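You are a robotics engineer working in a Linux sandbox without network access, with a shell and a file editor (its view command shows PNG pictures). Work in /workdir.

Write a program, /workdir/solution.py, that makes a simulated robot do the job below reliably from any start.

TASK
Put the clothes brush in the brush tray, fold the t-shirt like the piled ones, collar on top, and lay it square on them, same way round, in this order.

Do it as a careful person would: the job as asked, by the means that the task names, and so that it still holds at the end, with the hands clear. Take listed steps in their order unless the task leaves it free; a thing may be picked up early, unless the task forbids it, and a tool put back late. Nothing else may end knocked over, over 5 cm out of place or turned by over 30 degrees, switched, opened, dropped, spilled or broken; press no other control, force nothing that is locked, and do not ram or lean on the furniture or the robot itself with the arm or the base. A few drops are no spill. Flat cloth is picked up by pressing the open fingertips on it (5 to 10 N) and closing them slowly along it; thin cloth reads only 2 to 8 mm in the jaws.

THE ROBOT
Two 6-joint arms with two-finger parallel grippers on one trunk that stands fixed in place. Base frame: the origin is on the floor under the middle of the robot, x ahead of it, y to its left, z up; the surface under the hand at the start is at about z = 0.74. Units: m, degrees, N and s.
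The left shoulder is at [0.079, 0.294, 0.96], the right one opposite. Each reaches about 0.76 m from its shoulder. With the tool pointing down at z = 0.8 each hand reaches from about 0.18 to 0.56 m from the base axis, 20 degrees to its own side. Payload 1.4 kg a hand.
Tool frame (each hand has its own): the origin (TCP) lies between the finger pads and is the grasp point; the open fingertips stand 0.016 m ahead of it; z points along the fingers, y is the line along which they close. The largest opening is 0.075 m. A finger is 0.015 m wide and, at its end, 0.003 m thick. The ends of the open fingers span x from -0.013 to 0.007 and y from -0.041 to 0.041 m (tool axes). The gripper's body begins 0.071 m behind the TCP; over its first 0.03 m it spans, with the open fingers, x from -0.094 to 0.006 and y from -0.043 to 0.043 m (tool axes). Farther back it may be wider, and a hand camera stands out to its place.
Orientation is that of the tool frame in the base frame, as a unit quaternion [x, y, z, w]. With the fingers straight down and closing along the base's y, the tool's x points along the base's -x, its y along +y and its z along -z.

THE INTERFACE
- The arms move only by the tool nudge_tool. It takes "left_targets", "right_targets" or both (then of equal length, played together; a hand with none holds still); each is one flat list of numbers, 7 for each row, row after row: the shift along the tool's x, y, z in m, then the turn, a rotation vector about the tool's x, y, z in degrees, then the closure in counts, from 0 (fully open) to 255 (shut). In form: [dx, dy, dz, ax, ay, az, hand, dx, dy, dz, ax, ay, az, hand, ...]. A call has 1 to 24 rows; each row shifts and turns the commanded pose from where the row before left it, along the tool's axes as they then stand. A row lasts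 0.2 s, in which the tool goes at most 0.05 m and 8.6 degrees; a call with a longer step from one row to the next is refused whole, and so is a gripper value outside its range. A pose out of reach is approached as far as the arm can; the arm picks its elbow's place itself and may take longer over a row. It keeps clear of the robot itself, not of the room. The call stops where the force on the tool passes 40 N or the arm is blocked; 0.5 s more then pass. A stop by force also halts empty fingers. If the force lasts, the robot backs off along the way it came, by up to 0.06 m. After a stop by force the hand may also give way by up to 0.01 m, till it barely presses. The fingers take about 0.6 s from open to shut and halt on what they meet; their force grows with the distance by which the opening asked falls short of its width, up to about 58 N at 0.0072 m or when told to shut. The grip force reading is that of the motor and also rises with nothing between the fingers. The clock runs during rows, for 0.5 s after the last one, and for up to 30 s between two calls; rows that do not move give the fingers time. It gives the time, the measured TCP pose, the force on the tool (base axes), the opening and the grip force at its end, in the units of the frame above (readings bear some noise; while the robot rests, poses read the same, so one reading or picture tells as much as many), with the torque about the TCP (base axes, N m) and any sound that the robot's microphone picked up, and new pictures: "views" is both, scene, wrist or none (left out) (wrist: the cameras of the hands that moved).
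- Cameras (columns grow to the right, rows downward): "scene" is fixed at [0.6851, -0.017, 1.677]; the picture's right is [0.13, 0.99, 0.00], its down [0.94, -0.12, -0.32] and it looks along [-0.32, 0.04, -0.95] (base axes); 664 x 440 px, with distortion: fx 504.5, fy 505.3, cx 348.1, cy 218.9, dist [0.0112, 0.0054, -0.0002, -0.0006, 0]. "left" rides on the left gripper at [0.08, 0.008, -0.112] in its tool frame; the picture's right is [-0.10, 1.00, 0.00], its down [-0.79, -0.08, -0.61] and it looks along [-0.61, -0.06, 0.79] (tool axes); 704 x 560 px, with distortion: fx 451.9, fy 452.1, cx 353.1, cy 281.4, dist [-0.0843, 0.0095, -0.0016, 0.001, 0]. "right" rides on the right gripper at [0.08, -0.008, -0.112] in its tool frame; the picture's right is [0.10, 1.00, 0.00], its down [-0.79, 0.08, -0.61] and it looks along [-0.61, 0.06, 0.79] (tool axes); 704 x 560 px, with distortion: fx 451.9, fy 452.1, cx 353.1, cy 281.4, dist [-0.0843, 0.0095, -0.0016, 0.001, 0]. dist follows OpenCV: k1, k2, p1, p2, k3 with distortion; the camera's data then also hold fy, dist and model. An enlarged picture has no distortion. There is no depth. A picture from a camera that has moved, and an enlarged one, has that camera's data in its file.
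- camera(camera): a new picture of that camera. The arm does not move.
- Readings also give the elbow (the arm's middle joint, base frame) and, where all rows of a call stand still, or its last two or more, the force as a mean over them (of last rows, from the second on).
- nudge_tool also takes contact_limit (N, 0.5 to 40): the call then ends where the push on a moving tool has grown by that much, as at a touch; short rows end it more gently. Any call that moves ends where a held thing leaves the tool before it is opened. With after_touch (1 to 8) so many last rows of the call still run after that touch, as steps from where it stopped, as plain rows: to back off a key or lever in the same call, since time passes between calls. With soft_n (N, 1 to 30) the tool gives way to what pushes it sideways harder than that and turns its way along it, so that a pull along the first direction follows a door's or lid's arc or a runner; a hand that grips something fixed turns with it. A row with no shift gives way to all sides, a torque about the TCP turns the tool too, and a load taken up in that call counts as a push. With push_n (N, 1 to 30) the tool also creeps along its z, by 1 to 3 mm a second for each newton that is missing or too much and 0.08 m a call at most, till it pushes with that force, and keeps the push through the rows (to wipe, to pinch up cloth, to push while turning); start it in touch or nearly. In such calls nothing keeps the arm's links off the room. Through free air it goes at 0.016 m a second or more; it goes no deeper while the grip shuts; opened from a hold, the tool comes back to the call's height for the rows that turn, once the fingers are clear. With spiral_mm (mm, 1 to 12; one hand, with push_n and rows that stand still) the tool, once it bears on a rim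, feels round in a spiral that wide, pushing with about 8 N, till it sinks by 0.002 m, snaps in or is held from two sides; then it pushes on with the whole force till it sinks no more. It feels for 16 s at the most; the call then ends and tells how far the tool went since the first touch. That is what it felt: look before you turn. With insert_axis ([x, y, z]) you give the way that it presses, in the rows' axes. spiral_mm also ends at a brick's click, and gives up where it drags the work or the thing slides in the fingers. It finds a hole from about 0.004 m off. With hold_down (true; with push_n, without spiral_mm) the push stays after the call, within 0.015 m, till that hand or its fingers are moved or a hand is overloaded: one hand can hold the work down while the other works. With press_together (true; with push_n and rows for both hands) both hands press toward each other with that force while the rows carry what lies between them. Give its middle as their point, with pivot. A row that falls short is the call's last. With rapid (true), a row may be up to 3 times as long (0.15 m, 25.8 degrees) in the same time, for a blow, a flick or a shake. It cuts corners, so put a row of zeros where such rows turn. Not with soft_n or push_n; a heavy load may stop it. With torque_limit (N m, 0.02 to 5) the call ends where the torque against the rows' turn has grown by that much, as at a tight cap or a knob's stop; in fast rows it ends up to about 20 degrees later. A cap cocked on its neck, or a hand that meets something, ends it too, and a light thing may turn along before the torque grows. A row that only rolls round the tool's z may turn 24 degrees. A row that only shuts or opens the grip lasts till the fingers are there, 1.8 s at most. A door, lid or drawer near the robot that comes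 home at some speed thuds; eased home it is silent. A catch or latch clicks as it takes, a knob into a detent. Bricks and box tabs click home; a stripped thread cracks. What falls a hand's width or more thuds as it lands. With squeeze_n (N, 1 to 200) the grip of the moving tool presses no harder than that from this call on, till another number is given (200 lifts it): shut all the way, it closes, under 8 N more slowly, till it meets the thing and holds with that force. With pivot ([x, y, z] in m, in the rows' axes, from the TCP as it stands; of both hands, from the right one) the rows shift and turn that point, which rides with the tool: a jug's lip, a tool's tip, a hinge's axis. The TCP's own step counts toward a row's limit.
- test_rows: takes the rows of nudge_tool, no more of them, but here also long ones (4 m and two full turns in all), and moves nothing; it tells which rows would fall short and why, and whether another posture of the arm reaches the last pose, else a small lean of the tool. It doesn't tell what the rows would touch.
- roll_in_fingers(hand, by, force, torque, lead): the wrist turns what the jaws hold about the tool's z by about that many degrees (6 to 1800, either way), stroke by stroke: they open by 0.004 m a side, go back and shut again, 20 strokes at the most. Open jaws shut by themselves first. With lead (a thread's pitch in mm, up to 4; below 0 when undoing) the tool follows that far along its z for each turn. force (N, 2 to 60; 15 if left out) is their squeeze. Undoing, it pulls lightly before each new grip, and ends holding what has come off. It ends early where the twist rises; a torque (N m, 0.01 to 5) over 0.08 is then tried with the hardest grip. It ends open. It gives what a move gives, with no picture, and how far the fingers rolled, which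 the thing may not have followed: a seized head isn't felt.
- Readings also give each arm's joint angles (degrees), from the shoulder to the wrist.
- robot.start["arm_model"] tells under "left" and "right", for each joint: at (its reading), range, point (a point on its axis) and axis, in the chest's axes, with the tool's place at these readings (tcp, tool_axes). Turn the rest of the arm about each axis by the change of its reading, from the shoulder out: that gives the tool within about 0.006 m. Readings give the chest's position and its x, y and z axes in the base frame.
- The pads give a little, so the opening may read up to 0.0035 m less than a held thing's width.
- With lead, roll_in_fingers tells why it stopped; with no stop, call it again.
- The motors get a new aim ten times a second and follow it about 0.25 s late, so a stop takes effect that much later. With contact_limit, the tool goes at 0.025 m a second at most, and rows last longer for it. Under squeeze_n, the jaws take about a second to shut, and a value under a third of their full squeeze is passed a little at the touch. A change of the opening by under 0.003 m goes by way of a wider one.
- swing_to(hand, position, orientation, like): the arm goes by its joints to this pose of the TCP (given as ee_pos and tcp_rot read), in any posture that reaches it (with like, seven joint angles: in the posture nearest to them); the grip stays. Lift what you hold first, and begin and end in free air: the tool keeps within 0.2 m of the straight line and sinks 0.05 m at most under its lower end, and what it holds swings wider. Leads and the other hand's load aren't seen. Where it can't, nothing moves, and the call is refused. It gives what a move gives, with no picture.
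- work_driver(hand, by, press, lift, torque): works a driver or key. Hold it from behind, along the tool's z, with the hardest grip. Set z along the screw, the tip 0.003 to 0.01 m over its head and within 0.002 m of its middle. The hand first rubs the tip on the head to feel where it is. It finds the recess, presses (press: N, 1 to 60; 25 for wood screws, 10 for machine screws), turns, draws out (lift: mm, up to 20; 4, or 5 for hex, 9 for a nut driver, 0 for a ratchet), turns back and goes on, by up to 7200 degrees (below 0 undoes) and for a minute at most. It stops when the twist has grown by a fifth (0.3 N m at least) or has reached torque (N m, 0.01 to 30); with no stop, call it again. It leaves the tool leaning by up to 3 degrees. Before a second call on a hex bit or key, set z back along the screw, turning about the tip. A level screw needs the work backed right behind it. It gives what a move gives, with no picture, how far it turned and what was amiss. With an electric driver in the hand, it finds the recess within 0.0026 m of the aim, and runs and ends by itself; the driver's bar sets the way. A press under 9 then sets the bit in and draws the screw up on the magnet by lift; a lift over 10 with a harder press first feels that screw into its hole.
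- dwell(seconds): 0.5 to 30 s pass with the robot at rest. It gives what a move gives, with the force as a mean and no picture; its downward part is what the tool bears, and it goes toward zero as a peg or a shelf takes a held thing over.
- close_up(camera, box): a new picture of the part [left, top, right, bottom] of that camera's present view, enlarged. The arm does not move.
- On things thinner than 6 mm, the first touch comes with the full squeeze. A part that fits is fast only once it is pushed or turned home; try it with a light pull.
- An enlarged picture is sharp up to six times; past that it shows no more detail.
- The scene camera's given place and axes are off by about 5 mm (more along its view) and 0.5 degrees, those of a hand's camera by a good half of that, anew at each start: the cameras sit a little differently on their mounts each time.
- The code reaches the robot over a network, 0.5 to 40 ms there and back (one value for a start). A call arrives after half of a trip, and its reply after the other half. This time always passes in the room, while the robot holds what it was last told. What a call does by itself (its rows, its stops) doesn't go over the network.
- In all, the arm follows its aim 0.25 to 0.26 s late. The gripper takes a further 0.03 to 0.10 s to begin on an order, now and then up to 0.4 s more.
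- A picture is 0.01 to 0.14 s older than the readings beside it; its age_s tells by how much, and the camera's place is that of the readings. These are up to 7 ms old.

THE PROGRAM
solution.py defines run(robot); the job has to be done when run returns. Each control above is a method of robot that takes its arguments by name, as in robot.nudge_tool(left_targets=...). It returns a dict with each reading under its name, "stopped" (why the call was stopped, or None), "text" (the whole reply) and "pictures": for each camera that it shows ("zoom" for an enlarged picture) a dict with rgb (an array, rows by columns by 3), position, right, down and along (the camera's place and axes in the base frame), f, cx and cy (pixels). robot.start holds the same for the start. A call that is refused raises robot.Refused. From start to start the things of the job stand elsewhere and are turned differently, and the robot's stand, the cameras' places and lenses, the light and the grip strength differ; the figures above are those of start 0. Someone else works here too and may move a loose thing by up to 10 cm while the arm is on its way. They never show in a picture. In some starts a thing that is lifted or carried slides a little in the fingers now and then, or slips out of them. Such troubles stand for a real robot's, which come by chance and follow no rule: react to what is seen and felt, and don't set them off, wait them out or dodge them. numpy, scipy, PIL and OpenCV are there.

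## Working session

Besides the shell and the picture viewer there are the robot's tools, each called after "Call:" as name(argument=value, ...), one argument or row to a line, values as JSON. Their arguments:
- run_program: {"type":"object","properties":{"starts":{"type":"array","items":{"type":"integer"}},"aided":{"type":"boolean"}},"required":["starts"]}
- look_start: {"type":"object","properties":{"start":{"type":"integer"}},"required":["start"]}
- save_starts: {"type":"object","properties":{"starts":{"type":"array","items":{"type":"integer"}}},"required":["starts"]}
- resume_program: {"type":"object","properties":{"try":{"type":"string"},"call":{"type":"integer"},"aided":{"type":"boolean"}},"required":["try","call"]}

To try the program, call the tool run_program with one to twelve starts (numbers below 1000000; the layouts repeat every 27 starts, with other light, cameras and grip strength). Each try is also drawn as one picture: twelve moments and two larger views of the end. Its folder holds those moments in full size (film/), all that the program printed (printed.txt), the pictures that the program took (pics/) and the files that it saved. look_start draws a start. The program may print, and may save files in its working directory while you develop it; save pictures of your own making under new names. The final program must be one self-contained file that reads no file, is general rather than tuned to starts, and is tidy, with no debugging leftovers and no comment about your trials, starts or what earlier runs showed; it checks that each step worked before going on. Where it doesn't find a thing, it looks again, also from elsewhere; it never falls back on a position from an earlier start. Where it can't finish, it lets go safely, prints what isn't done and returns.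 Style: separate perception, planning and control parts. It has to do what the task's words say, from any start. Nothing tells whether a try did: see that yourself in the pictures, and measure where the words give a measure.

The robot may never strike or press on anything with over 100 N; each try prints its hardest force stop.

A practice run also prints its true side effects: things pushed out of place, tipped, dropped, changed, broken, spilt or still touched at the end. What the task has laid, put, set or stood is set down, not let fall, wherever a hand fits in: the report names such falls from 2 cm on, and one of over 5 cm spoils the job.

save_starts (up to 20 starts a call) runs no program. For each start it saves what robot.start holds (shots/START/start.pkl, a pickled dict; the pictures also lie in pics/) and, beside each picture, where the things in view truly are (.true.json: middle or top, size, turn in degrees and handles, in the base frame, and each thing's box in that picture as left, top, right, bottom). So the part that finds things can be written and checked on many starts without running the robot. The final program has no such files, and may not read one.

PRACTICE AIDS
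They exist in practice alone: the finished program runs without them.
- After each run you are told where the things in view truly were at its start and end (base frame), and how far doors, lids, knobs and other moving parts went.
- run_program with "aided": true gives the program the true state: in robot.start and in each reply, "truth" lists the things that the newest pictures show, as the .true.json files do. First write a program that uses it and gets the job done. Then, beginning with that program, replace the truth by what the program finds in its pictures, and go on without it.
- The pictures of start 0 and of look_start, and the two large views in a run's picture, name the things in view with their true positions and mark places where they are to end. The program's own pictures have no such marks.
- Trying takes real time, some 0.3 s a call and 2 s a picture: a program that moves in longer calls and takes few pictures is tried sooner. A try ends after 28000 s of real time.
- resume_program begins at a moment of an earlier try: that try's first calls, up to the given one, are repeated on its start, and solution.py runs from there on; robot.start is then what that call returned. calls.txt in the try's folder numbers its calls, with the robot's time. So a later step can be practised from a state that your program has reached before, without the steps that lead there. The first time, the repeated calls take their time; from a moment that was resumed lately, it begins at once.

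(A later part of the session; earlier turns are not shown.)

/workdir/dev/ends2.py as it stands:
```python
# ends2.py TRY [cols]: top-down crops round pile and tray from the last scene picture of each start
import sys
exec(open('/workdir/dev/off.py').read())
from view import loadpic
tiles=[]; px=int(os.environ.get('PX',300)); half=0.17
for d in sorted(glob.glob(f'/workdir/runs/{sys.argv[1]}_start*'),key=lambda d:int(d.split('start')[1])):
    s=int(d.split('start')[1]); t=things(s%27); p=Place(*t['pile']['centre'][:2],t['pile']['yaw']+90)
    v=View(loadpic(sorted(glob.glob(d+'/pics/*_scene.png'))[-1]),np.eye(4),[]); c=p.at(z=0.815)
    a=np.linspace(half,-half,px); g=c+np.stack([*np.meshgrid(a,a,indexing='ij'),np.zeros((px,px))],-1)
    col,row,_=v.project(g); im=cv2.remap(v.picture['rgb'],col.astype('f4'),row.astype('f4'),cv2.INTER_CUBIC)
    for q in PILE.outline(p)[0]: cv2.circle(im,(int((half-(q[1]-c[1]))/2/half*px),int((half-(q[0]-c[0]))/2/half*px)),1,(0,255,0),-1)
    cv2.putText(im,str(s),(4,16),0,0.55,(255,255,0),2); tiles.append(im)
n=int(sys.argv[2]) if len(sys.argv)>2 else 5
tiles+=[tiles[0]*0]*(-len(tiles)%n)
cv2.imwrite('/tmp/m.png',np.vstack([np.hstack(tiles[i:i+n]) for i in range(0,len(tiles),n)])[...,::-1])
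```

```bash
cd /workdir && for f in runs/049_start*/printed.txt; do echo "$f: $(cat $f)"; done; V=1 python3 dev/over.py 049; PX=380 python3 dev/ends2.py 049 6
```

```text
runs/049_start141/printed.txt: 
runs/049_start142/printed.txt: 
runs/049_start143/printed.txt: 
runs/049_start144/printed.txt: 
runs/049_start145/printed.txt: 
runs/049_start146/printed.txt: 
runs/049_start147/printed.txt: 
runs/049_start148/printed.txt: 
runs/049_start149/printed.txt: 
runs/049_start150/printed.txt: 
runs/049_start151/printed.txt: 
runs/049_start152/printed.txt: 
141 far 126 near 117 left 117 right 117 width 234 at fold 195 at collar 234
143 far 134 near 129 left 108 right 113 width 221 at fold 211 at collar 221
145 far 133 near 118 left 118 right 110 width 228 at fold 198 at collar 228
146 far 132 near 127 left 118 right 107 width 225 at fold 201 at collar 225
147 far 147 near 119 left 111 right 116 width 227 at fold 202 at collar 224
149 far 139 near 115 left 130 right 109 width 240 at fold 201 at collar 240
150 far 132 near 141 left 113 right 114 width 227 at fold 204 at collar 227
151 far 135 near 125 left 106 right 134 width 240 at fold 213 at collar 240
152 far 148 near 123 left 115 right 130 width 246 at fold 207 at collar 246
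049 9 mean far 136 near 124 left 115 right 117 width 232 at fold 203 at collar 232
049 9 max  far 148 near 141 left 130 right 134 width 246 at fold 213 at collar 246
```

View /tmp/m.png

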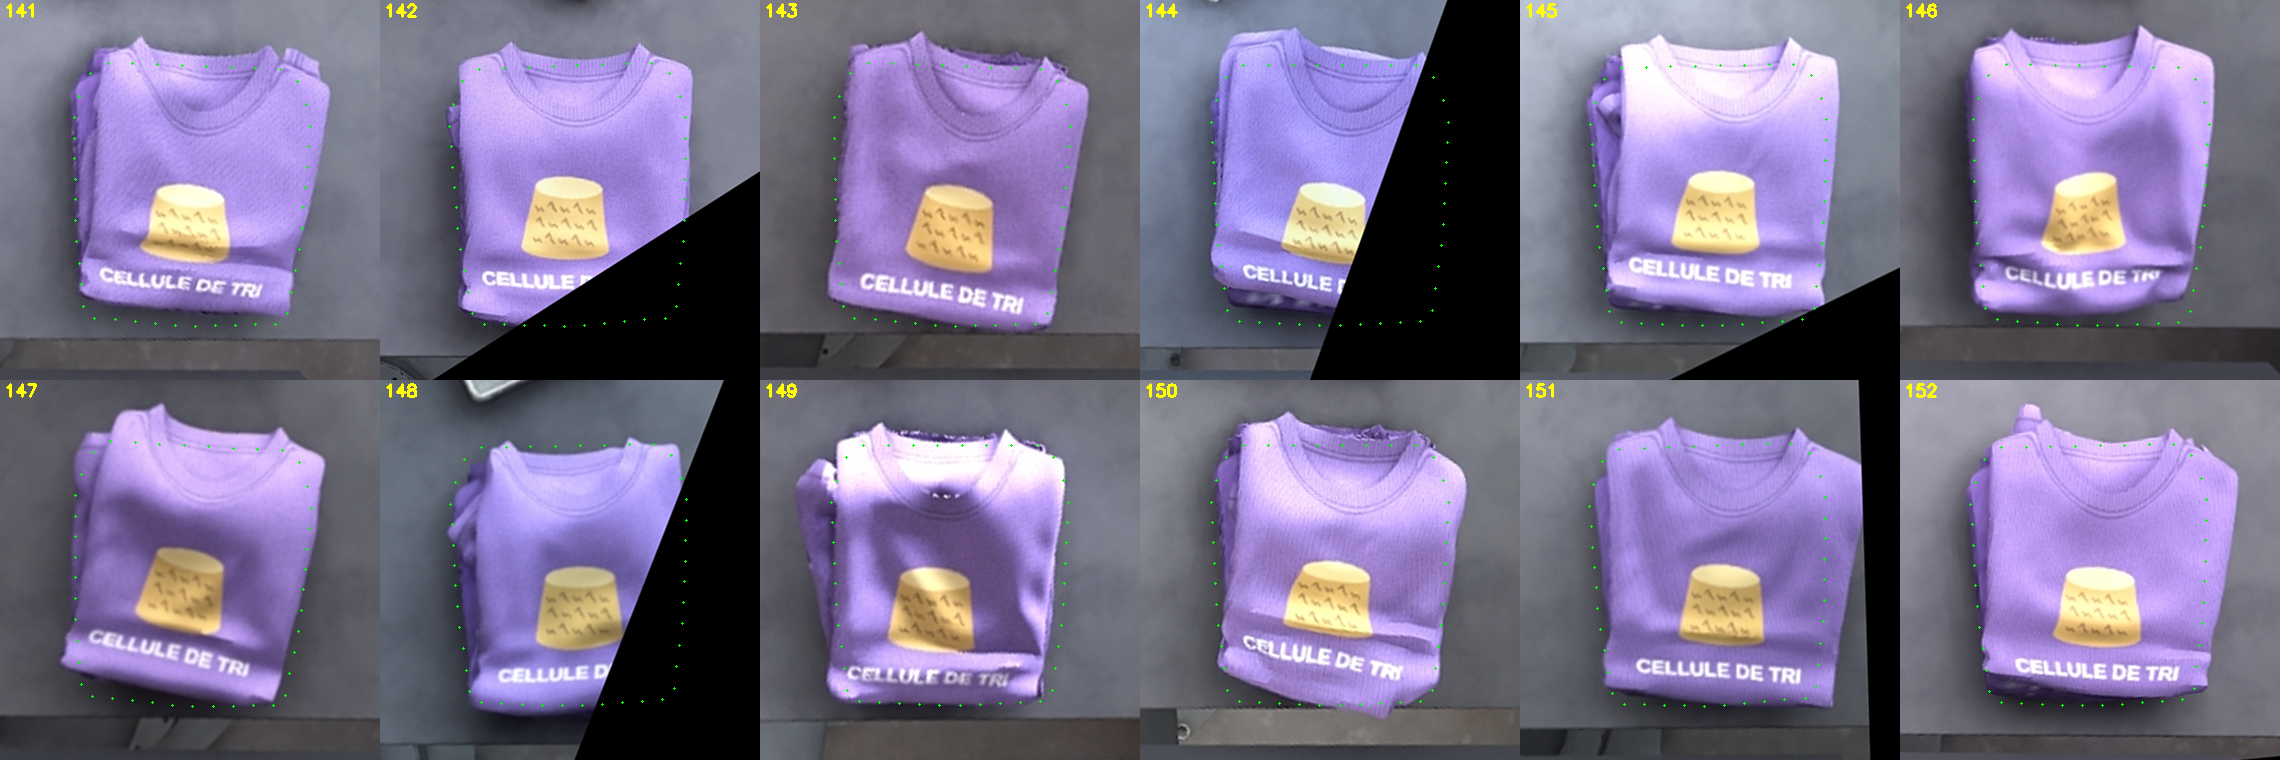

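View /workdir/runs/049_start152/film.png

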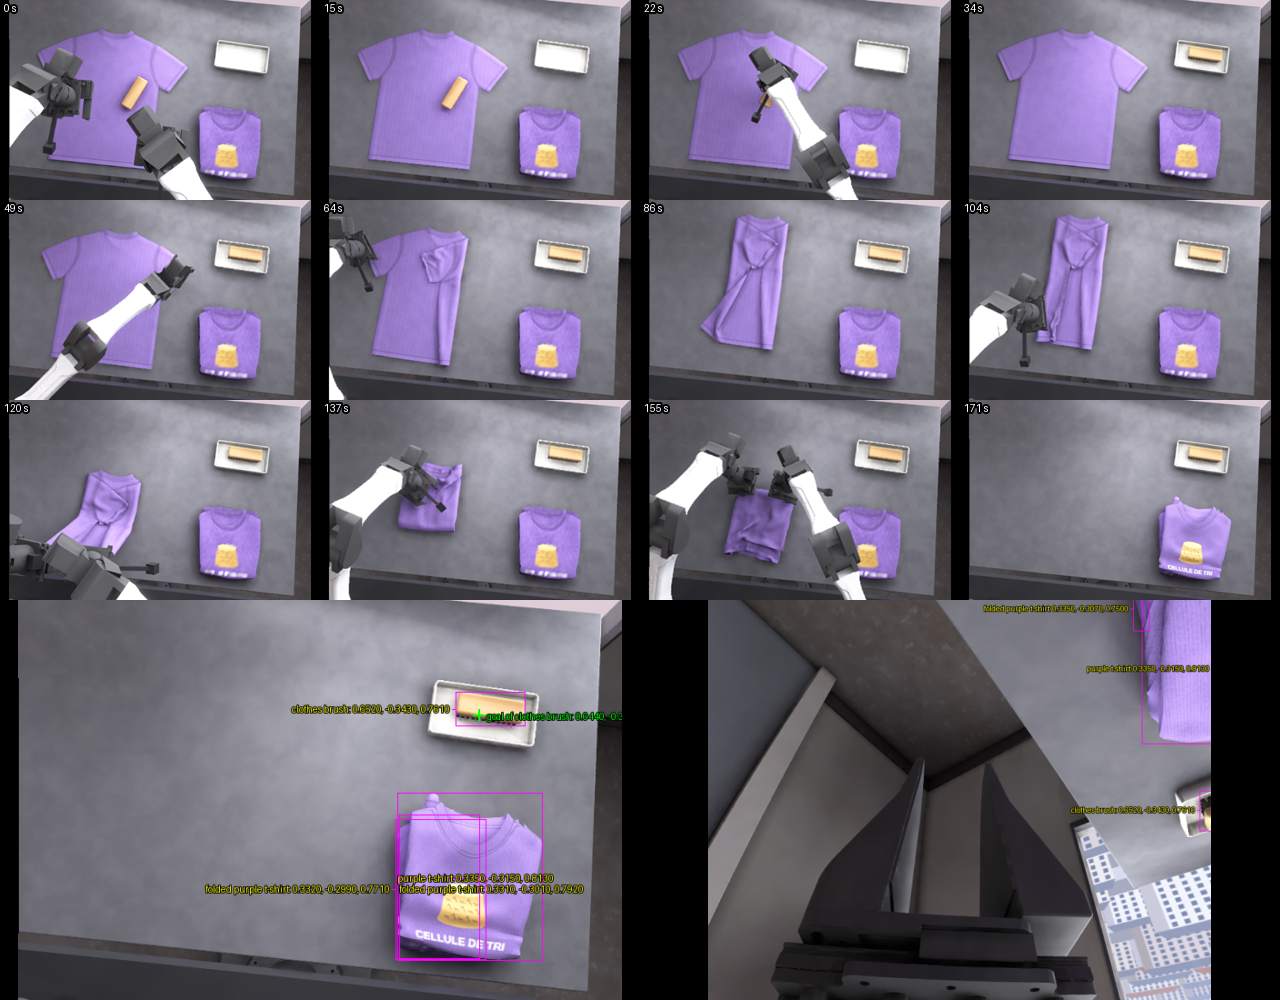

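```bash
cd /workdir && cat dev/stages.py; ls runs/049_start152/ runs/049_start152/film runs/049_start152/pics | head -120
```

```text
# stages.py TRY starts... : top-down crops of every scene picture after the brush is stowed (final builds)
import sys
exec(open('/workdir/dev/off.py').read())
from view import loadpic
px=int(os.environ.get('PX',230)); rows=[]
for s in sys.argv[2:]:
    d=f'/workdir/runs/{sys.argv[1]}_start{s}'; t=things(int(s)%27); y0=t['shirt']['centre'][1]
    fs=sorted(glob.glob(d+'/pics/*_scene.png')); tiles=[]; last=None; lastn=-9
    ns=[int(os.path.basename(f)[:3]) for f in fs]
    keep=[f for f,n,m in zip(fs,ns,ns[1:]+[999]) if m-n>2 and n>55]
    for f in keep:
        v=View(loadpic(f),np.eye(4),[]); end=f==fs[-1]
        c=vec(*t['pile']['centre'][:2],0.815) if end else vec(0.47,y0-0.03,0.75); half=0.3
        a=np.linspace(half,-half,px); b=np.linspace(0.22,-0.22,int(px*0.22/half))
        g=c+np.stack([*np.meshgrid(a,b,indexing='ij'),np.zeros((len(a),len(b)))],-1)
        col,row,_=v.project(g); im=cv2.remap(v.picture['rgb'],col.astype('f4'),row.astype('f4'),cv2.INTER_CUBIC)
        cv2.putText(im,s+' '+os.path.basename(f)[:3],(2,12),0,0.4,(255,255,0),1); tiles.append(im)
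    rows.append(tiles)
n=max(map(len,rows))
cv2.imwrite('/tmp/m.png',np.vstack([np.hstack(r+[r[0]*0]*(n-len(r))) for r in rows])[...,::-1])
runs/049_start152/:
calls.txt
film
film.png
pics
printed.txt
solution.py

runs/049_start152/film:
00_0s.png
01_15s.png
02_22s.png
03_34s.png
04_49s.png
05_64s.png
06_86s.png
07_104s.png
08_120s.png
09_137s.png
10_155s.png
11_171s.png

runs/049_start152/pics:
000_left.json
000_left.png
000_right.json
000_right.png
000_scene.json
000_scene.png
003_scene.json
003_scene.png
004_scene.json
004_scene.png
006_left.json
006_left.png
008_left.json
008_left.png
010_left.json
010_left.png
014_right.json
014_right.png
016_right.json
016_right.png
018_right.json
018_right.png
021_scene.json
021_scene.png
022_scene.json
022_scene.png
023_scene.json
023_scene.png
026_right.json
026_right.png
031_scene.json
031_scene.png
033_scene.json
033_scene.png
042_scene.json
042_scene.png
043_scene.json
043_scene.png
044_scene.json
044_scene.png
047_left.json
047_left.png
060_scene.json
060_scene.png
061_scene.json
061_scene.png
064_left.json
064_left.png
076_scene.json
076_scene.png
077_scene.json
077_scene.png
088_scene.json
088_scene.png
091_left.json
091_left.png
105_scene.json
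105_scene.png
109_left.json
109_left.png
110_right.json
110_right.png
119_scene.json
119_scene.png
127_scene.json
127_scene.png
128_scene.json
128_scene.png
141_scene.json
141_scene.png
142_scene.json
142_scene.png
146_left.json
146_left.png
147_right.json
147_right.png
154_scene.json
154_scene.png
161_scene.json
161_scene.png
```

```bash
cd /workdir && PX=300 python3 dev/stages.py 049 149 151 152 147 && cp /tmp/m.png /tmp/m1.png
```

```text
(no output)
```

View /tmp/m1.png

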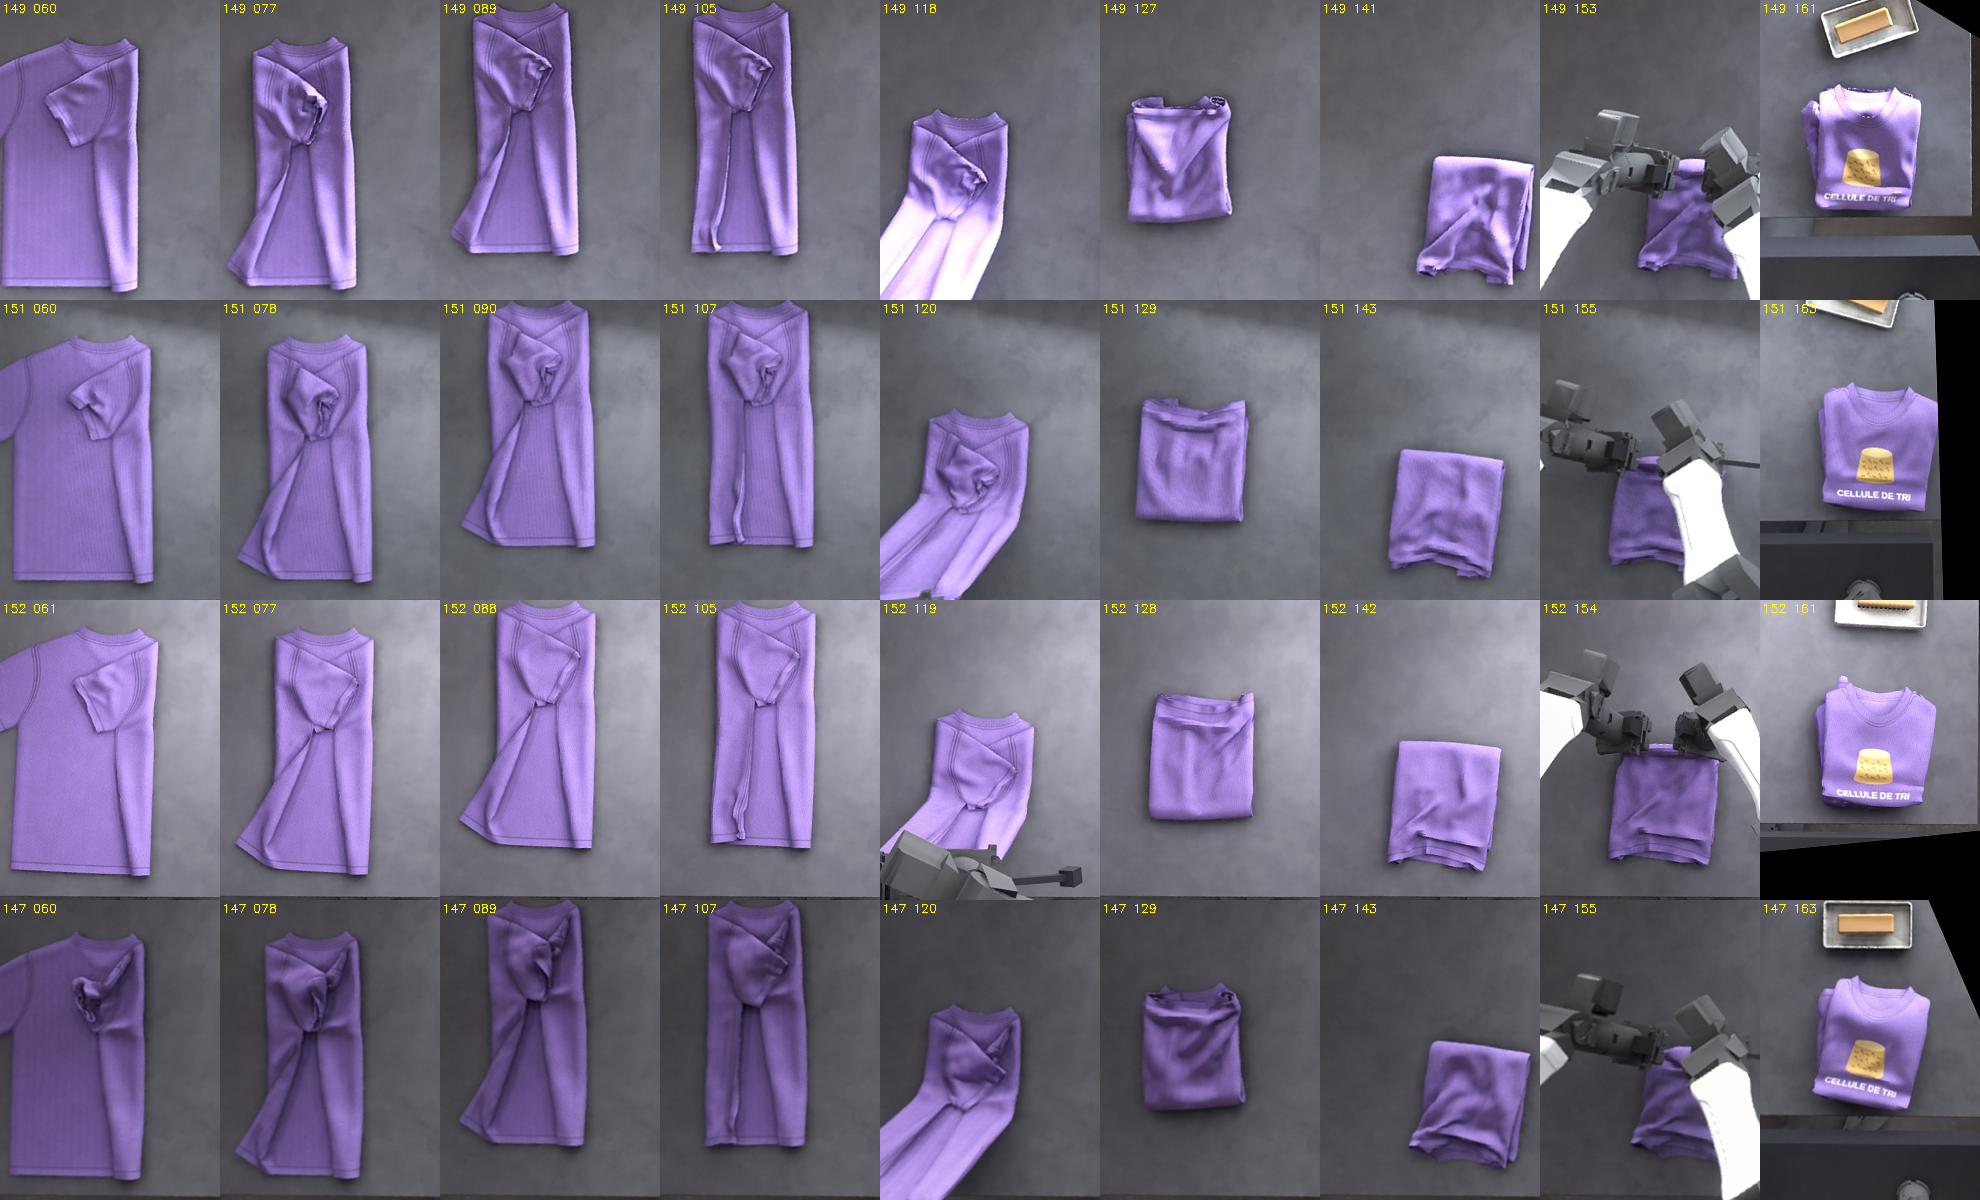

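Call:
run_program(
  starts=[153,154,155,156,157,158,159,160,161,162,163,164],
)

```text
start 153: the program ran to its end; ended at 175 s after 142 calls; force stops 0; side effects: none; picture: runs/050_start153/film.png
truly, at the start (base frame, m): clothes brush middle [0.47, 0.14, 0.761], turned -25.0 degrees; brush tray top [0.621, -0.244, 0.744], turned -101.0 degrees; purple t-shirt middle [0.469, 0.24, 0.742], its own corners (two of the hem, then the upper outer ends) [[0.209, 0.058, 0.742], [0.209, 0.422, 0.743], [0.596, 0.515, 0.743], [0.596, -0.035, 0.743]], the middle of its top edge [0.693, 0.24, 0.742], 100% lying open; folded purple t-shirt middle [0.333, -0.228, 0.792], turned -91.0 degrees; folded purple t-shirt middle [0.331, -0.228, 0.771], turned -90.0 degrees; folded purple t-shirt middle [0.336, -0.235, 0.75], turned -92.0 degrees
truly, at the end (base frame, m): clothes brush middle [0.631, -0.231, 0.761], turned -97.0 degrees; brush tray top [0.624, -0.246, 0.744], turned -101.0 degrees; purple t-shirt middle [0.347, -0.226, 0.817], its own corners (two of the hem, then the upper outer ends) [[0.423, -0.149, 0.805], [0.456, -0.325, 0.799], [0.416, -0.216, 0.817], [0.386, -0.254, 0.821]], the middle of its top edge [0.46, -0.221, 0.789], 27% lying open; folded purple t-shirt middle [0.333, -0.228, 0.792], turned -91.0 degrees; folded purple t-shirt middle [0.331, -0.228, 0.771], turned -90.0 degrees; folded purple t-shirt middle [0.336, -0.235, 0.75], turned -92.0 degrees

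start 154: the program ran to its end; ended at 162 s after 129 calls; force stops 0; side effects: none; picture: runs/050_start154/film.png
truly, at the start (base frame, m): clothes brush middle [0.47, 0.09, 0.761], turned -25.0 degrees; brush tray top [0.588, -0.279, 0.744], turned -65.0 degrees; purple t-shirt middle [0.469, 0.19, 0.742], its own corners (two of the hem, then the upper outer ends) [[0.209, 0.008, 0.742], [0.209, 0.372, 0.743], [0.596, 0.465, 0.743], [0.596, -0.085, 0.743]], the middle of its top edge [0.693, 0.19, 0.742], 100% lying open; folded purple t-shirt middle [0.326, -0.256, 0.792], turned -90.0 degrees; folded purple t-shirt middle [0.327, -0.255, 0.771], turned -89.0 degrees; folded purple t-shirt middle [0.33, -0.263, 0.75], turned -91.0 degrees; brush tray middle [0.588, -0.279, 0.752], turned -65.0 degrees
truly, at the end (base frame, m): clothes brush middle [0.586, -0.275, 0.761], turned -65.0 degrees; brush tray top [0.588, -0.279, 0.744], turned -65.0 degrees; purple t-shirt middle [0.33, -0.249, 0.815], its own corners (two of the hem, then the upper outer ends) [[0.397, -0.159, 0.804], [0.448, -0.303, 0.81], [0.393, -0.223, 0.807], [0.37, -0.324, 0.823]], the middle of its top edge [0.448, -0.261, 0.802], 28% lying open; folded purple t-shirt middle [0.326, -0.256, 0.792], turned -90.0 degrees; folded purple t-shirt middle [0.327, -0.255, 0.771], turned -89.0 degrees; folded purple t-shirt middle [0.33, -0.263, 0.75], turned -91.0 degrees

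start 155: the program ran to its end; ended at 164 s after 131 calls; force stops 0; side effects: none; picture: runs/050_start155/film.png
truly, at the start (base frame, m): clothes brush middle [0.52, 0.09, 0.761], turned -25.0 degrees; brush tray top [0.643, -0.305, 0.744], turned -102.0 degrees; purple t-shirt middle [0.519, 0.19, 0.742], its own corners (two of the hem, then the upper outer ends) [[0.259, 0.008, 0.742], [0.259, 0.372, 0.743], [0.646, 0.465, 0.743], [0.646, -0.085, 0.743]], the middle of its top edge [0.743, 0.19, 0.742], 100% lying open; folded purple t-shirt middle [0.375, -0.238, 0.792], turned -89.0 degrees; folded purple t-shirt middle [0.376, -0.235, 0.771], turned -87.0 degrees; folded purple t-shirt middle [0.38, -0.243, 0.75], turned -90.0 degrees; brush tray middle [0.643, -0.305, 0.752], turned -102.0 degrees
truly, at the end (base frame, m): clothes brush middle [0.651, -0.308, 0.761], turned -101.0 degrees; brush tray top [0.643, -0.305, 0.744], turned -102.0 degrees; purple t-shirt middle [0.382, -0.236, 0.817], its own corners (two of the hem, then the upper outer ends) [[0.494, -0.176, 0.808], [0.479, -0.304, 0.809], [0.436, -0.19, 0.824], [0.421, -0.29, 0.837]], the middle of its top edge [0.494, -0.249, 0.802], 26% lying open; folded purple t-shirt middle [0.375, -0.238, 0.792], turned -89.0 degrees; folded purple t-shirt middle [0.376, -0.235, 0.771], turned -87.0 degrees; folded purple t-shirt middle [0.38, -0.243, 0.75], turned -90.0 degrees

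start 156: the program ran to its end; ended at 226 s after 184 calls; force stops 0; side effects: none; picture: runs/050_start156/film.png
truly, at the start (base frame, m): clothes brush middle [0.468, 0.157, 0.761], turned -9.0 degrees; brush tray top [0.556, -0.198, 0.744], turned -83.0 degrees; purple t-shirt middle [0.469, 0.24, 0.742], its own corners (two of the hem, then the upper outer ends) [[0.209, 0.058, 0.742], [0.209, 0.422, 0.743], [0.596, 0.515, 0.743], [0.596, -0.035, 0.743]], the middle of its top edge [0.693, 0.24, 0.742], 100% lying open; folded purple t-shirt middle [0.328, -0.216, 0.792], turned -92.0 degrees; folded purple t-shirt middle [0.325, -0.217, 0.771], turned -91.0 degrees; folded purple t-shirt middle [0.331, -0.225, 0.75], turned -94.0 degrees; brush tray middle [0.556, -0.198, 0.752], turned -83.0 degrees
truly, at the end (base frame, m): clothes brush middle [0.558, -0.197, 0.761], turned -82.0 degrees; brush tray top [0.558, -0.198, 0.744], turned -83.0 degrees; purple t-shirt middle [0.338, -0.207, 0.817], its own corners (two of the hem, then the upper outer ends) [[0.45, -0.172, 0.808], [0.453, -0.272, 0.807], [0.404, -0.186, 0.815], [0.37, -0.23, 0.811]], the middle of its top edge [0.454, -0.199, 0.799], 26% lying open; folded purple t-shirt middle [0.328, -0.216, 0.792], turned -92.0 degrees; folded purple t-shirt middle [0.325, -0.217, 0.771], turned -91.0 degrees; folded purple t-shirt middle [0.331, -0.225, 0.75], turned -94.0 degrees

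start 157: the program ran to its end; ended at 176 s after 143 calls; force stops 0; side effects: none; picture: runs/050_start157/film.png
truly, at the start (base frame, m): clothes brush middle [0.464, 0.131, 0.761], turned -13.0 degrees; brush tray top [0.62, -0.167, 0.744], turned -99.0 degrees; purple t-shirt middle [0.469, 0.24, 0.742], its own corners (two of the hem, then the upper outer ends) [[0.209, 0.058, 0.742], [0.209, 0.422, 0.743], [0.596, 0.515, 0.743], [0.596, -0.035, 0.743]], the middle of its top edge [0.693, 0.24, 0.742], 100% lying open; folded purple t-shirt middle [0.334, -0.216, 0.792], turned -90.0 degrees; folded purple t-shirt middle [0.334, -0.214, 0.771], turned -89.0 degrees; folded purple t-shirt middle [0.337, -0.222, 0.75], turned -91.0 degrees; brush tray middle [0.62, -0.167, 0.752], turned -99.0 degrees
truly, at the end (base frame, m): clothes brush middle [0.62, -0.17, 0.761], turned -90.0 degrees; brush tray top [0.62, -0.167, 0.744], turned -99.0 degrees; purple t-shirt middle [0.315, -0.226, 0.817], its own corners (two of the hem, then the upper outer ends) [[0.429, -0.195, 0.809], [0.434, -0.275, 0.817], [0.369, -0.213, 0.821], [0.333, -0.292, 0.817]], the middle of its top edge [0.428, -0.23, 0.824], 25% lying open; folded purple t-shirt middle [0.334, -0.216, 0.792], turned -90.0 degrees; folded purple t-shirt middle [0.334, -0.214, 0.771], turned -89.0 degrees; folded purple t-shirt middle [0.337, -0.222, 0.75], turned -91.0 degrees

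start 158: the program ran to its end; ended at 166 s after 142 calls; force stops 0; side effects: none; picture: runs/050_start158/film.png
truly, at the start (base frame, m): clothes brush middle [0.472, 0.038, 0.761], turned -12.0 degrees; brush tray top [0.662, -0.302, 0.744], turned -90.0 degrees; purple t-shirt middle [0.469, 0.14, 0.742], its own corners (two of the hem, then the upper outer ends) [[0.209, -0.042, 0.742], [0.209, 0.322, 0.743], [0.596, 0.415, 0.743], [0.596, -0.135, 0.743]], the middle of its top edge [0.693, 0.14, 0.742], 100% lying open; folded purple t-shirt middle [0.334, -0.242, 0.792], turned -88.0 degrees; folded purple t-shirt middle [0.336, -0.239, 0.771], turned -87.0 degrees; folded purple t-shirt middle [0.339, -0.247, 0.75], turned -90.0 degrees; brush tray middle [0.662, -0.302, 0.752], turned -90.0 degrees
truly, at the end (base frame, m): clothes brush middle [0.666, -0.307, 0.761], turned -88.0 degrees; brush tray top [0.662, -0.302, 0.744], turned -90.0 degrees; purple t-shirt middle [0.325, -0.238, 0.815], its own corners (two of the hem, then the upper outer ends) [[0.443, -0.169, 0.81], [0.442, -0.314, 0.825], [0.365, -0.19, 0.818], [0.362, -0.287, 0.815]], the middle of its top edge [0.442, -0.228, 0.82], 27% lying open; folded purple t-shirt middle [0.334, -0.242, 0.792], turned -88.0 degrees; folded purple t-shirt middle [0.336, -0.239, 0.771], turned -87.0 degrees; folded purple t-shirt middle [0.339, -0.247, 0.75], turned -90.0 degrees

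start 159: the program ran to its end; ended at 143 s after 117 calls; force stops 0; side effects: none; picture: runs/050_start159/film.png
truly, at the start (base frame, m): clothes brush middle [0.52, 0.09, 0.761], turned -25.0 degrees; brush tray top [0.629, -0.244, 0.744], turned -82.0 degrees; purple t-shirt middle [0.519, 0.19, 0.742], its own corners (two of the hem, then the upper outer ends) [[0.259, 0.008, 0.742], [0.259, 0.372, 0.743], [0.646, 0.465, 0.743], [0.646, -0.085, 0.743]], the middle of its top edge [0.743, 0.19, 0.742], 100% lying open; folded purple t-shirt middle [0.384, -0.266, 0.792], turned -90.0 degrees; folded purple t-shirt middle [0.384, -0.264, 0.771], turned -89.0 degrees; folded purple t-shirt middle [0.387, -0.272, 0.75], turned -91.0 degrees
truly, at the end (base frame, m): clothes brush middle [0.63, -0.226, 0.761], turned -76.0 degrees; brush tray top [0.629, -0.244, 0.744], turned -82.0 degrees; purple t-shirt middle [0.393, -0.263, 0.817], its own corners (two of the hem, then the upper outer ends) [[0.497, -0.232, 0.811], [0.52, -0.326, 0.808], [0.455, -0.241, 0.82], [0.426, -0.296, 0.813]], the middle of its top edge [0.507, -0.275, 0.807], 26% lying open; folded purple t-shirt middle [0.384, -0.266, 0.792], turned -90.0 degrees; folded purple t-shirt middle [0.384, -0.264, 0.771], turned -89.0 degrees; folded purple t-shirt middle [0.387, -0.272, 0.75], turned -91.0 degrees

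start 160: the program ran to its end; ended at 158 s after 130 calls; force stops 0; side effects: none; picture: runs/050_start160/film.png
truly, at the start (base frame, m): clothes brush middle [0.522, 0.094, 0.761], turned -7.0 degrees; brush tray top [0.623, -0.269, 0.744], turned -96.0 degrees; purple t-shirt middle [0.519, 0.19, 0.742], its own corners (two of the hem, then the upper outer ends) [[0.259, 0.008, 0.742], [0.259, 0.372, 0.743], [0.646, 0.465, 0.743], [0.646, -0.085, 0.743]], the middle of its top edge [0.743, 0.19, 0.742], 100% lying open; folded purple t-shirt middle [0.377, -0.251, 0.792], turned -89.0 degrees; folded purple t-shirt middle [0.378, -0.249, 0.771], turned -88.0 degrees; folded purple t-shirt middle [0.38, -0.257, 0.75], turned -90.0 degrees; brush tray middle [0.623, -0.269, 0.752], turned -96.0 degrees
truly, at the end (base frame, m): clothes brush middle [0.622, -0.261, 0.761], turned -97.0 degrees; brush tray top [0.621, -0.269, 0.744], turned -96.0 degrees; purple t-shirt middle [0.373, -0.239, 0.815], its own corners (two of the hem, then the upper outer ends) [[0.491, -0.169, 0.806], [0.475, -0.315, 0.81], [0.429, -0.212, 0.81], [0.396, -0.291, 0.817]], the middle of its top edge [0.489, -0.273, 0.805], 28% lying open; folded purple t-shirt middle [0.377, -0.251, 0.792], turned -89.0 degrees; folded purple t-shirt middle [0.378, -0.249, 0.771], turned -88.0 degrees; folded purple t-shirt middle [0.38, -0.257, 0.75], turned -90.0 degrees

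start 161: the program ran to its end; ended at 153 s after 129 calls; force stops 0; side effects: none; picture: runs/050_start161/film.png
truly, at the start (base frame, m): clothes brush middle [0.47, 0.14, 0.761], turned -25.0 degrees; brush tray top [0.596, -0.259, 0.744], turned -93.0 degrees; purple t-shirt middle [0.469, 0.24, 0.742], its own corners (two of the hem, then the upper outer ends) [[0.209, 0.058, 0.742], [0.209, 0.422, 0.743], [0.596, 0.515, 0.743], [0.596, -0.035, 0.743]], the middle of its top edge [0.693, 0.24, 0.742], 100% lying open; folded purple t-shirt middle [0.334, -0.216, 0.792], turned -90.0 degrees; folded purple t-shirt middle [0.334, -0.214, 0.771], turned -89.0 degrees; folded purple t-shirt middle [0.337, -0.222, 0.75], turned -91.0 degrees; brush tray middle [0.596, -0.259, 0.752], turned -93.0 degrees
truly, at the end (base frame, m): clothes brush middle [0.597, -0.264, 0.761], turned -93.0 degrees; brush tray top [0.598, -0.259, 0.744], turned -93.0 degrees; purple t-shirt middle [0.336, -0.215, 0.815], its own corners (two of the hem, then the upper outer ends) [[0.437, -0.145, 0.809], [0.453, -0.295, 0.807], [0.383, -0.17, 0.822], [0.379, -0.269, 0.818]], the middle of its top edge [0.457, -0.225, 0.8], 27% lying open; folded purple t-shirt middle [0.334, -0.216, 0.792], turned -90.0 degrees; folded purple t-shirt middle [0.334, -0.214, 0.771], turned -89.0 degrees; folded purple t-shirt middle [0.337, -0.222, 0.75], turned -91.0 degrees

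start 162: the program ran to its end; ended at 168 s after 142 calls; force stops 0; side effects: none; picture: runs/050_start162/film.png
truly, at the start (base frame, m): clothes brush middle [0.47, 0.14, 0.761], turned -25.0 degrees; brush tray top [0.613, -0.196, 0.744], turned -108.0 degrees; purple t-shirt middle [0.469, 0.24, 0.742], its own corners (two of the hem, then the upper outer ends) [[0.209, 0.058, 0.742], [0.209, 0.422, 0.743], [0.596, 0.515, 0.743], [0.596, -0.035, 0.743]], the middle of its top edge [0.693, 0.24, 0.742], 100% lying open; folded purple t-shirt middle [0.334, -0.216, 0.792], turned -90.0 degrees; folded purple t-shirt middle [0.334, -0.214, 0.771], turned -89.0 degrees; folded purple t-shirt middle [0.337, -0.222, 0.75], turned -91.0 degrees; brush tray middle [0.613, -0.196, 0.752], turned -108.0 degrees
truly, at the end (base frame, m): clothes brush middle [0.62, -0.196, 0.761], turned -109.0 degrees; brush tray top [0.613, -0.196, 0.744], turned -108.0 degrees; purple t-shirt middle [0.334, -0.218, 0.816], its own corners (two of the hem, then the upper outer ends) [[0.436, -0.156, 0.805], [0.452, -0.301, 0.809], [0.368, -0.164, 0.812], [0.365, -0.294, 0.823]], the middle of its top edge [0.45, -0.23, 0.816], 27% lying open; folded purple t-shirt middle [0.334, -0.216, 0.792], turned -90.0 degrees; folded purple t-shirt middle [0.334, -0.214, 0.771], turned -89.0 degrees; folded purple t-shirt middle [0.337, -0.222, 0.75], turned -91.0 degrees

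start 163: the program ran to its end; ended at 205 s after 165 calls; force stops 0; side effects: none; picture: runs/050_start163/film.png
truly, at the start (base frame, m): clothes brush middle [0.468, 0.094, 0.761], turned -19.0 degrees; brush tray top [0.635, -0.279, 0.744], turned -98.0 degrees; purple t-shirt middle [0.469, 0.19, 0.742], its own corners (two of the hem, then the upper outer ends) [[0.209, 0.008, 0.742], [0.209, 0.372, 0.743], [0.596, 0.465, 0.743], [0.596, -0.085, 0.743]], the middle of its top edge [0.693, 0.19, 0.742], 100% lying open; folded purple t-shirt middle [0.329, -0.237, 0.792], turned -92.0 degrees; folded purple t-shirt middle [0.326, -0.237, 0.771], turned -91.0 degrees; folded purple t-shirt middle [0.332, -0.245, 0.75], turned -93.0 degrees; brush tray middle [0.635, -0.279, 0.752], turned -98.0 degrees
truly, at the end (base frame, m): clothes brush middle [0.641, -0.281, 0.761], turned -88.0 degrees; brush tray top [0.635, -0.279, 0.744], turned -98.0 degrees; purple t-shirt middle [0.333, -0.245, 0.814], its own corners (two of the hem, then the upper outer ends) [[0.46, -0.188, 0.798], [0.455, -0.347, 0.795], [0.382, -0.212, 0.818], [0.358, -0.315, 0.815]], the middle of its top edge [0.447, -0.235, 0.807], 27% lying open; folded purple t-shirt middle [0.329, -0.237, 0.792], turned -92.0 degrees; folded purple t-shirt middle [0.326, -0.237, 0.771], turned -91.0 degrees; folded purple t-shirt middle [0.332, -0.245, 0.75], turned -93.0 degrees

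start 164: the program ran to its end; ended at 175 s after 142 calls; force stops 0; side effects: none; picture: runs/050_start164/film.png
truly, at the start (base frame, m): clothes brush middle [0.47, 0.09, 0.761], turned -25.0 degrees; brush tray top [0.589, -0.301, 0.744], turned -92.0 degrees; purple t-shirt middle [0.469, 0.19, 0.742], its own corners (two of the hem, then the upper outer ends) [[0.209, 0.008, 0.742], [0.209, 0.372, 0.743], [0.596, 0.465, 0.743], [0.596, -0.085, 0.743]], the middle of its top edge [0.693, 0.19, 0.742], 100% lying open; folded purple t-shirt middle [0.335, -0.249, 0.792], turned -89.0 degrees; folded purple t-shirt middle [0.336, -0.247, 0.771], turned -88.0 degrees; folded purple t-shirt middle [0.339, -0.255, 0.75], turned -91.0 degrees; brush tray middle [0.589, -0.301, 0.752], turned -92.0 degrees
truly, at the end (base frame, m): clothes brush middle [0.585, -0.303, 0.761], turned -91.0 degrees; brush tray top [0.589, -0.301, 0.744], turned -92.0 degrees; purple t-shirt middle [0.322, -0.239, 0.816], its own corners (two of the hem, then the upper outer ends) [[0.394, -0.162, 0.804], [0.418, -0.358, 0.819], [0.394, -0.186, 0.82], [0.38, -0.291, 0.812]], the middle of its top edge [0.452, -0.226, 0.804], 29% lying open; folded purple t-shirt middle [0.335, -0.249, 0.792], turned -89.0 degrees; folded purple t-shirt middle [0.336, -0.247, 0.771], turned -88.0 degrees; folded purple t-shirt middle [0.339, -0.255, 0.75], turned -91.0 degrees
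```

```bash
cd /workdir && for f in runs/050_start*/printed.txt; do echo "$f: $(cat $f)"; done; V=1 python3 dev/over.py 050; PX=380 python3 dev/ends2.py 050 6
```

```text
runs/050_start153/printed.txt: 
runs/050_start154/printed.txt: 
runs/050_start155/printed.txt: 
runs/050_start156/printed.txt: 
runs/050_start157/printed.txt: 
runs/050_start158/printed.txt: 
runs/050_start159/printed.txt: 
runs/050_start160/printed.txt: 
runs/050_start161/printed.txt: 
runs/050_start162/printed.txt: 
runs/050_start163/printed.txt: 
runs/050_start164/printed.txt: 
153 far 135 near 117 left 111 right 119 width 231 at fold 198 at collar 231
154 far 134 near 123 left 132 right 107 width 239 at fold 198 at collar 236
155 far 136 near 124 left 112 right 106 width 219 at fold 204 at collar 219
156 far 138 near 115 left 114 right  98 width 213 at fold 195 at collar 210
157 far 113 near 138 left 104 right 119 width 223 at fold 200 at collar 223
158 far 119 near 126 left 119 right 102 width 221 at fold 207 at collar 219
159 far 136 near 116 left 106 right 112 width 219 at fold 197 at collar 219
160 far 132 near 130 left 127 right 109 width 237 at fold 219 at collar 228
161 far 134 near 125 left 109 right 106 width 216 at fold 198 at collar 216
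162 far 131 near 121 left 124 right 121 width 245 at fold 218 at collar 245
163 far 130 near 118 left 124 right 121 width 246 at fold 222 at collar 246
164 far 131 near 137 left 116 right 118 width 234 at fold 201 at collar 234
050 12 mean far 131 near 124 left 117 right 111 width 229 at fold 205 at collar 227
050 12 max  far 138 near 138 left 132 right 121 width 246 at fold 222 at collar 246
```

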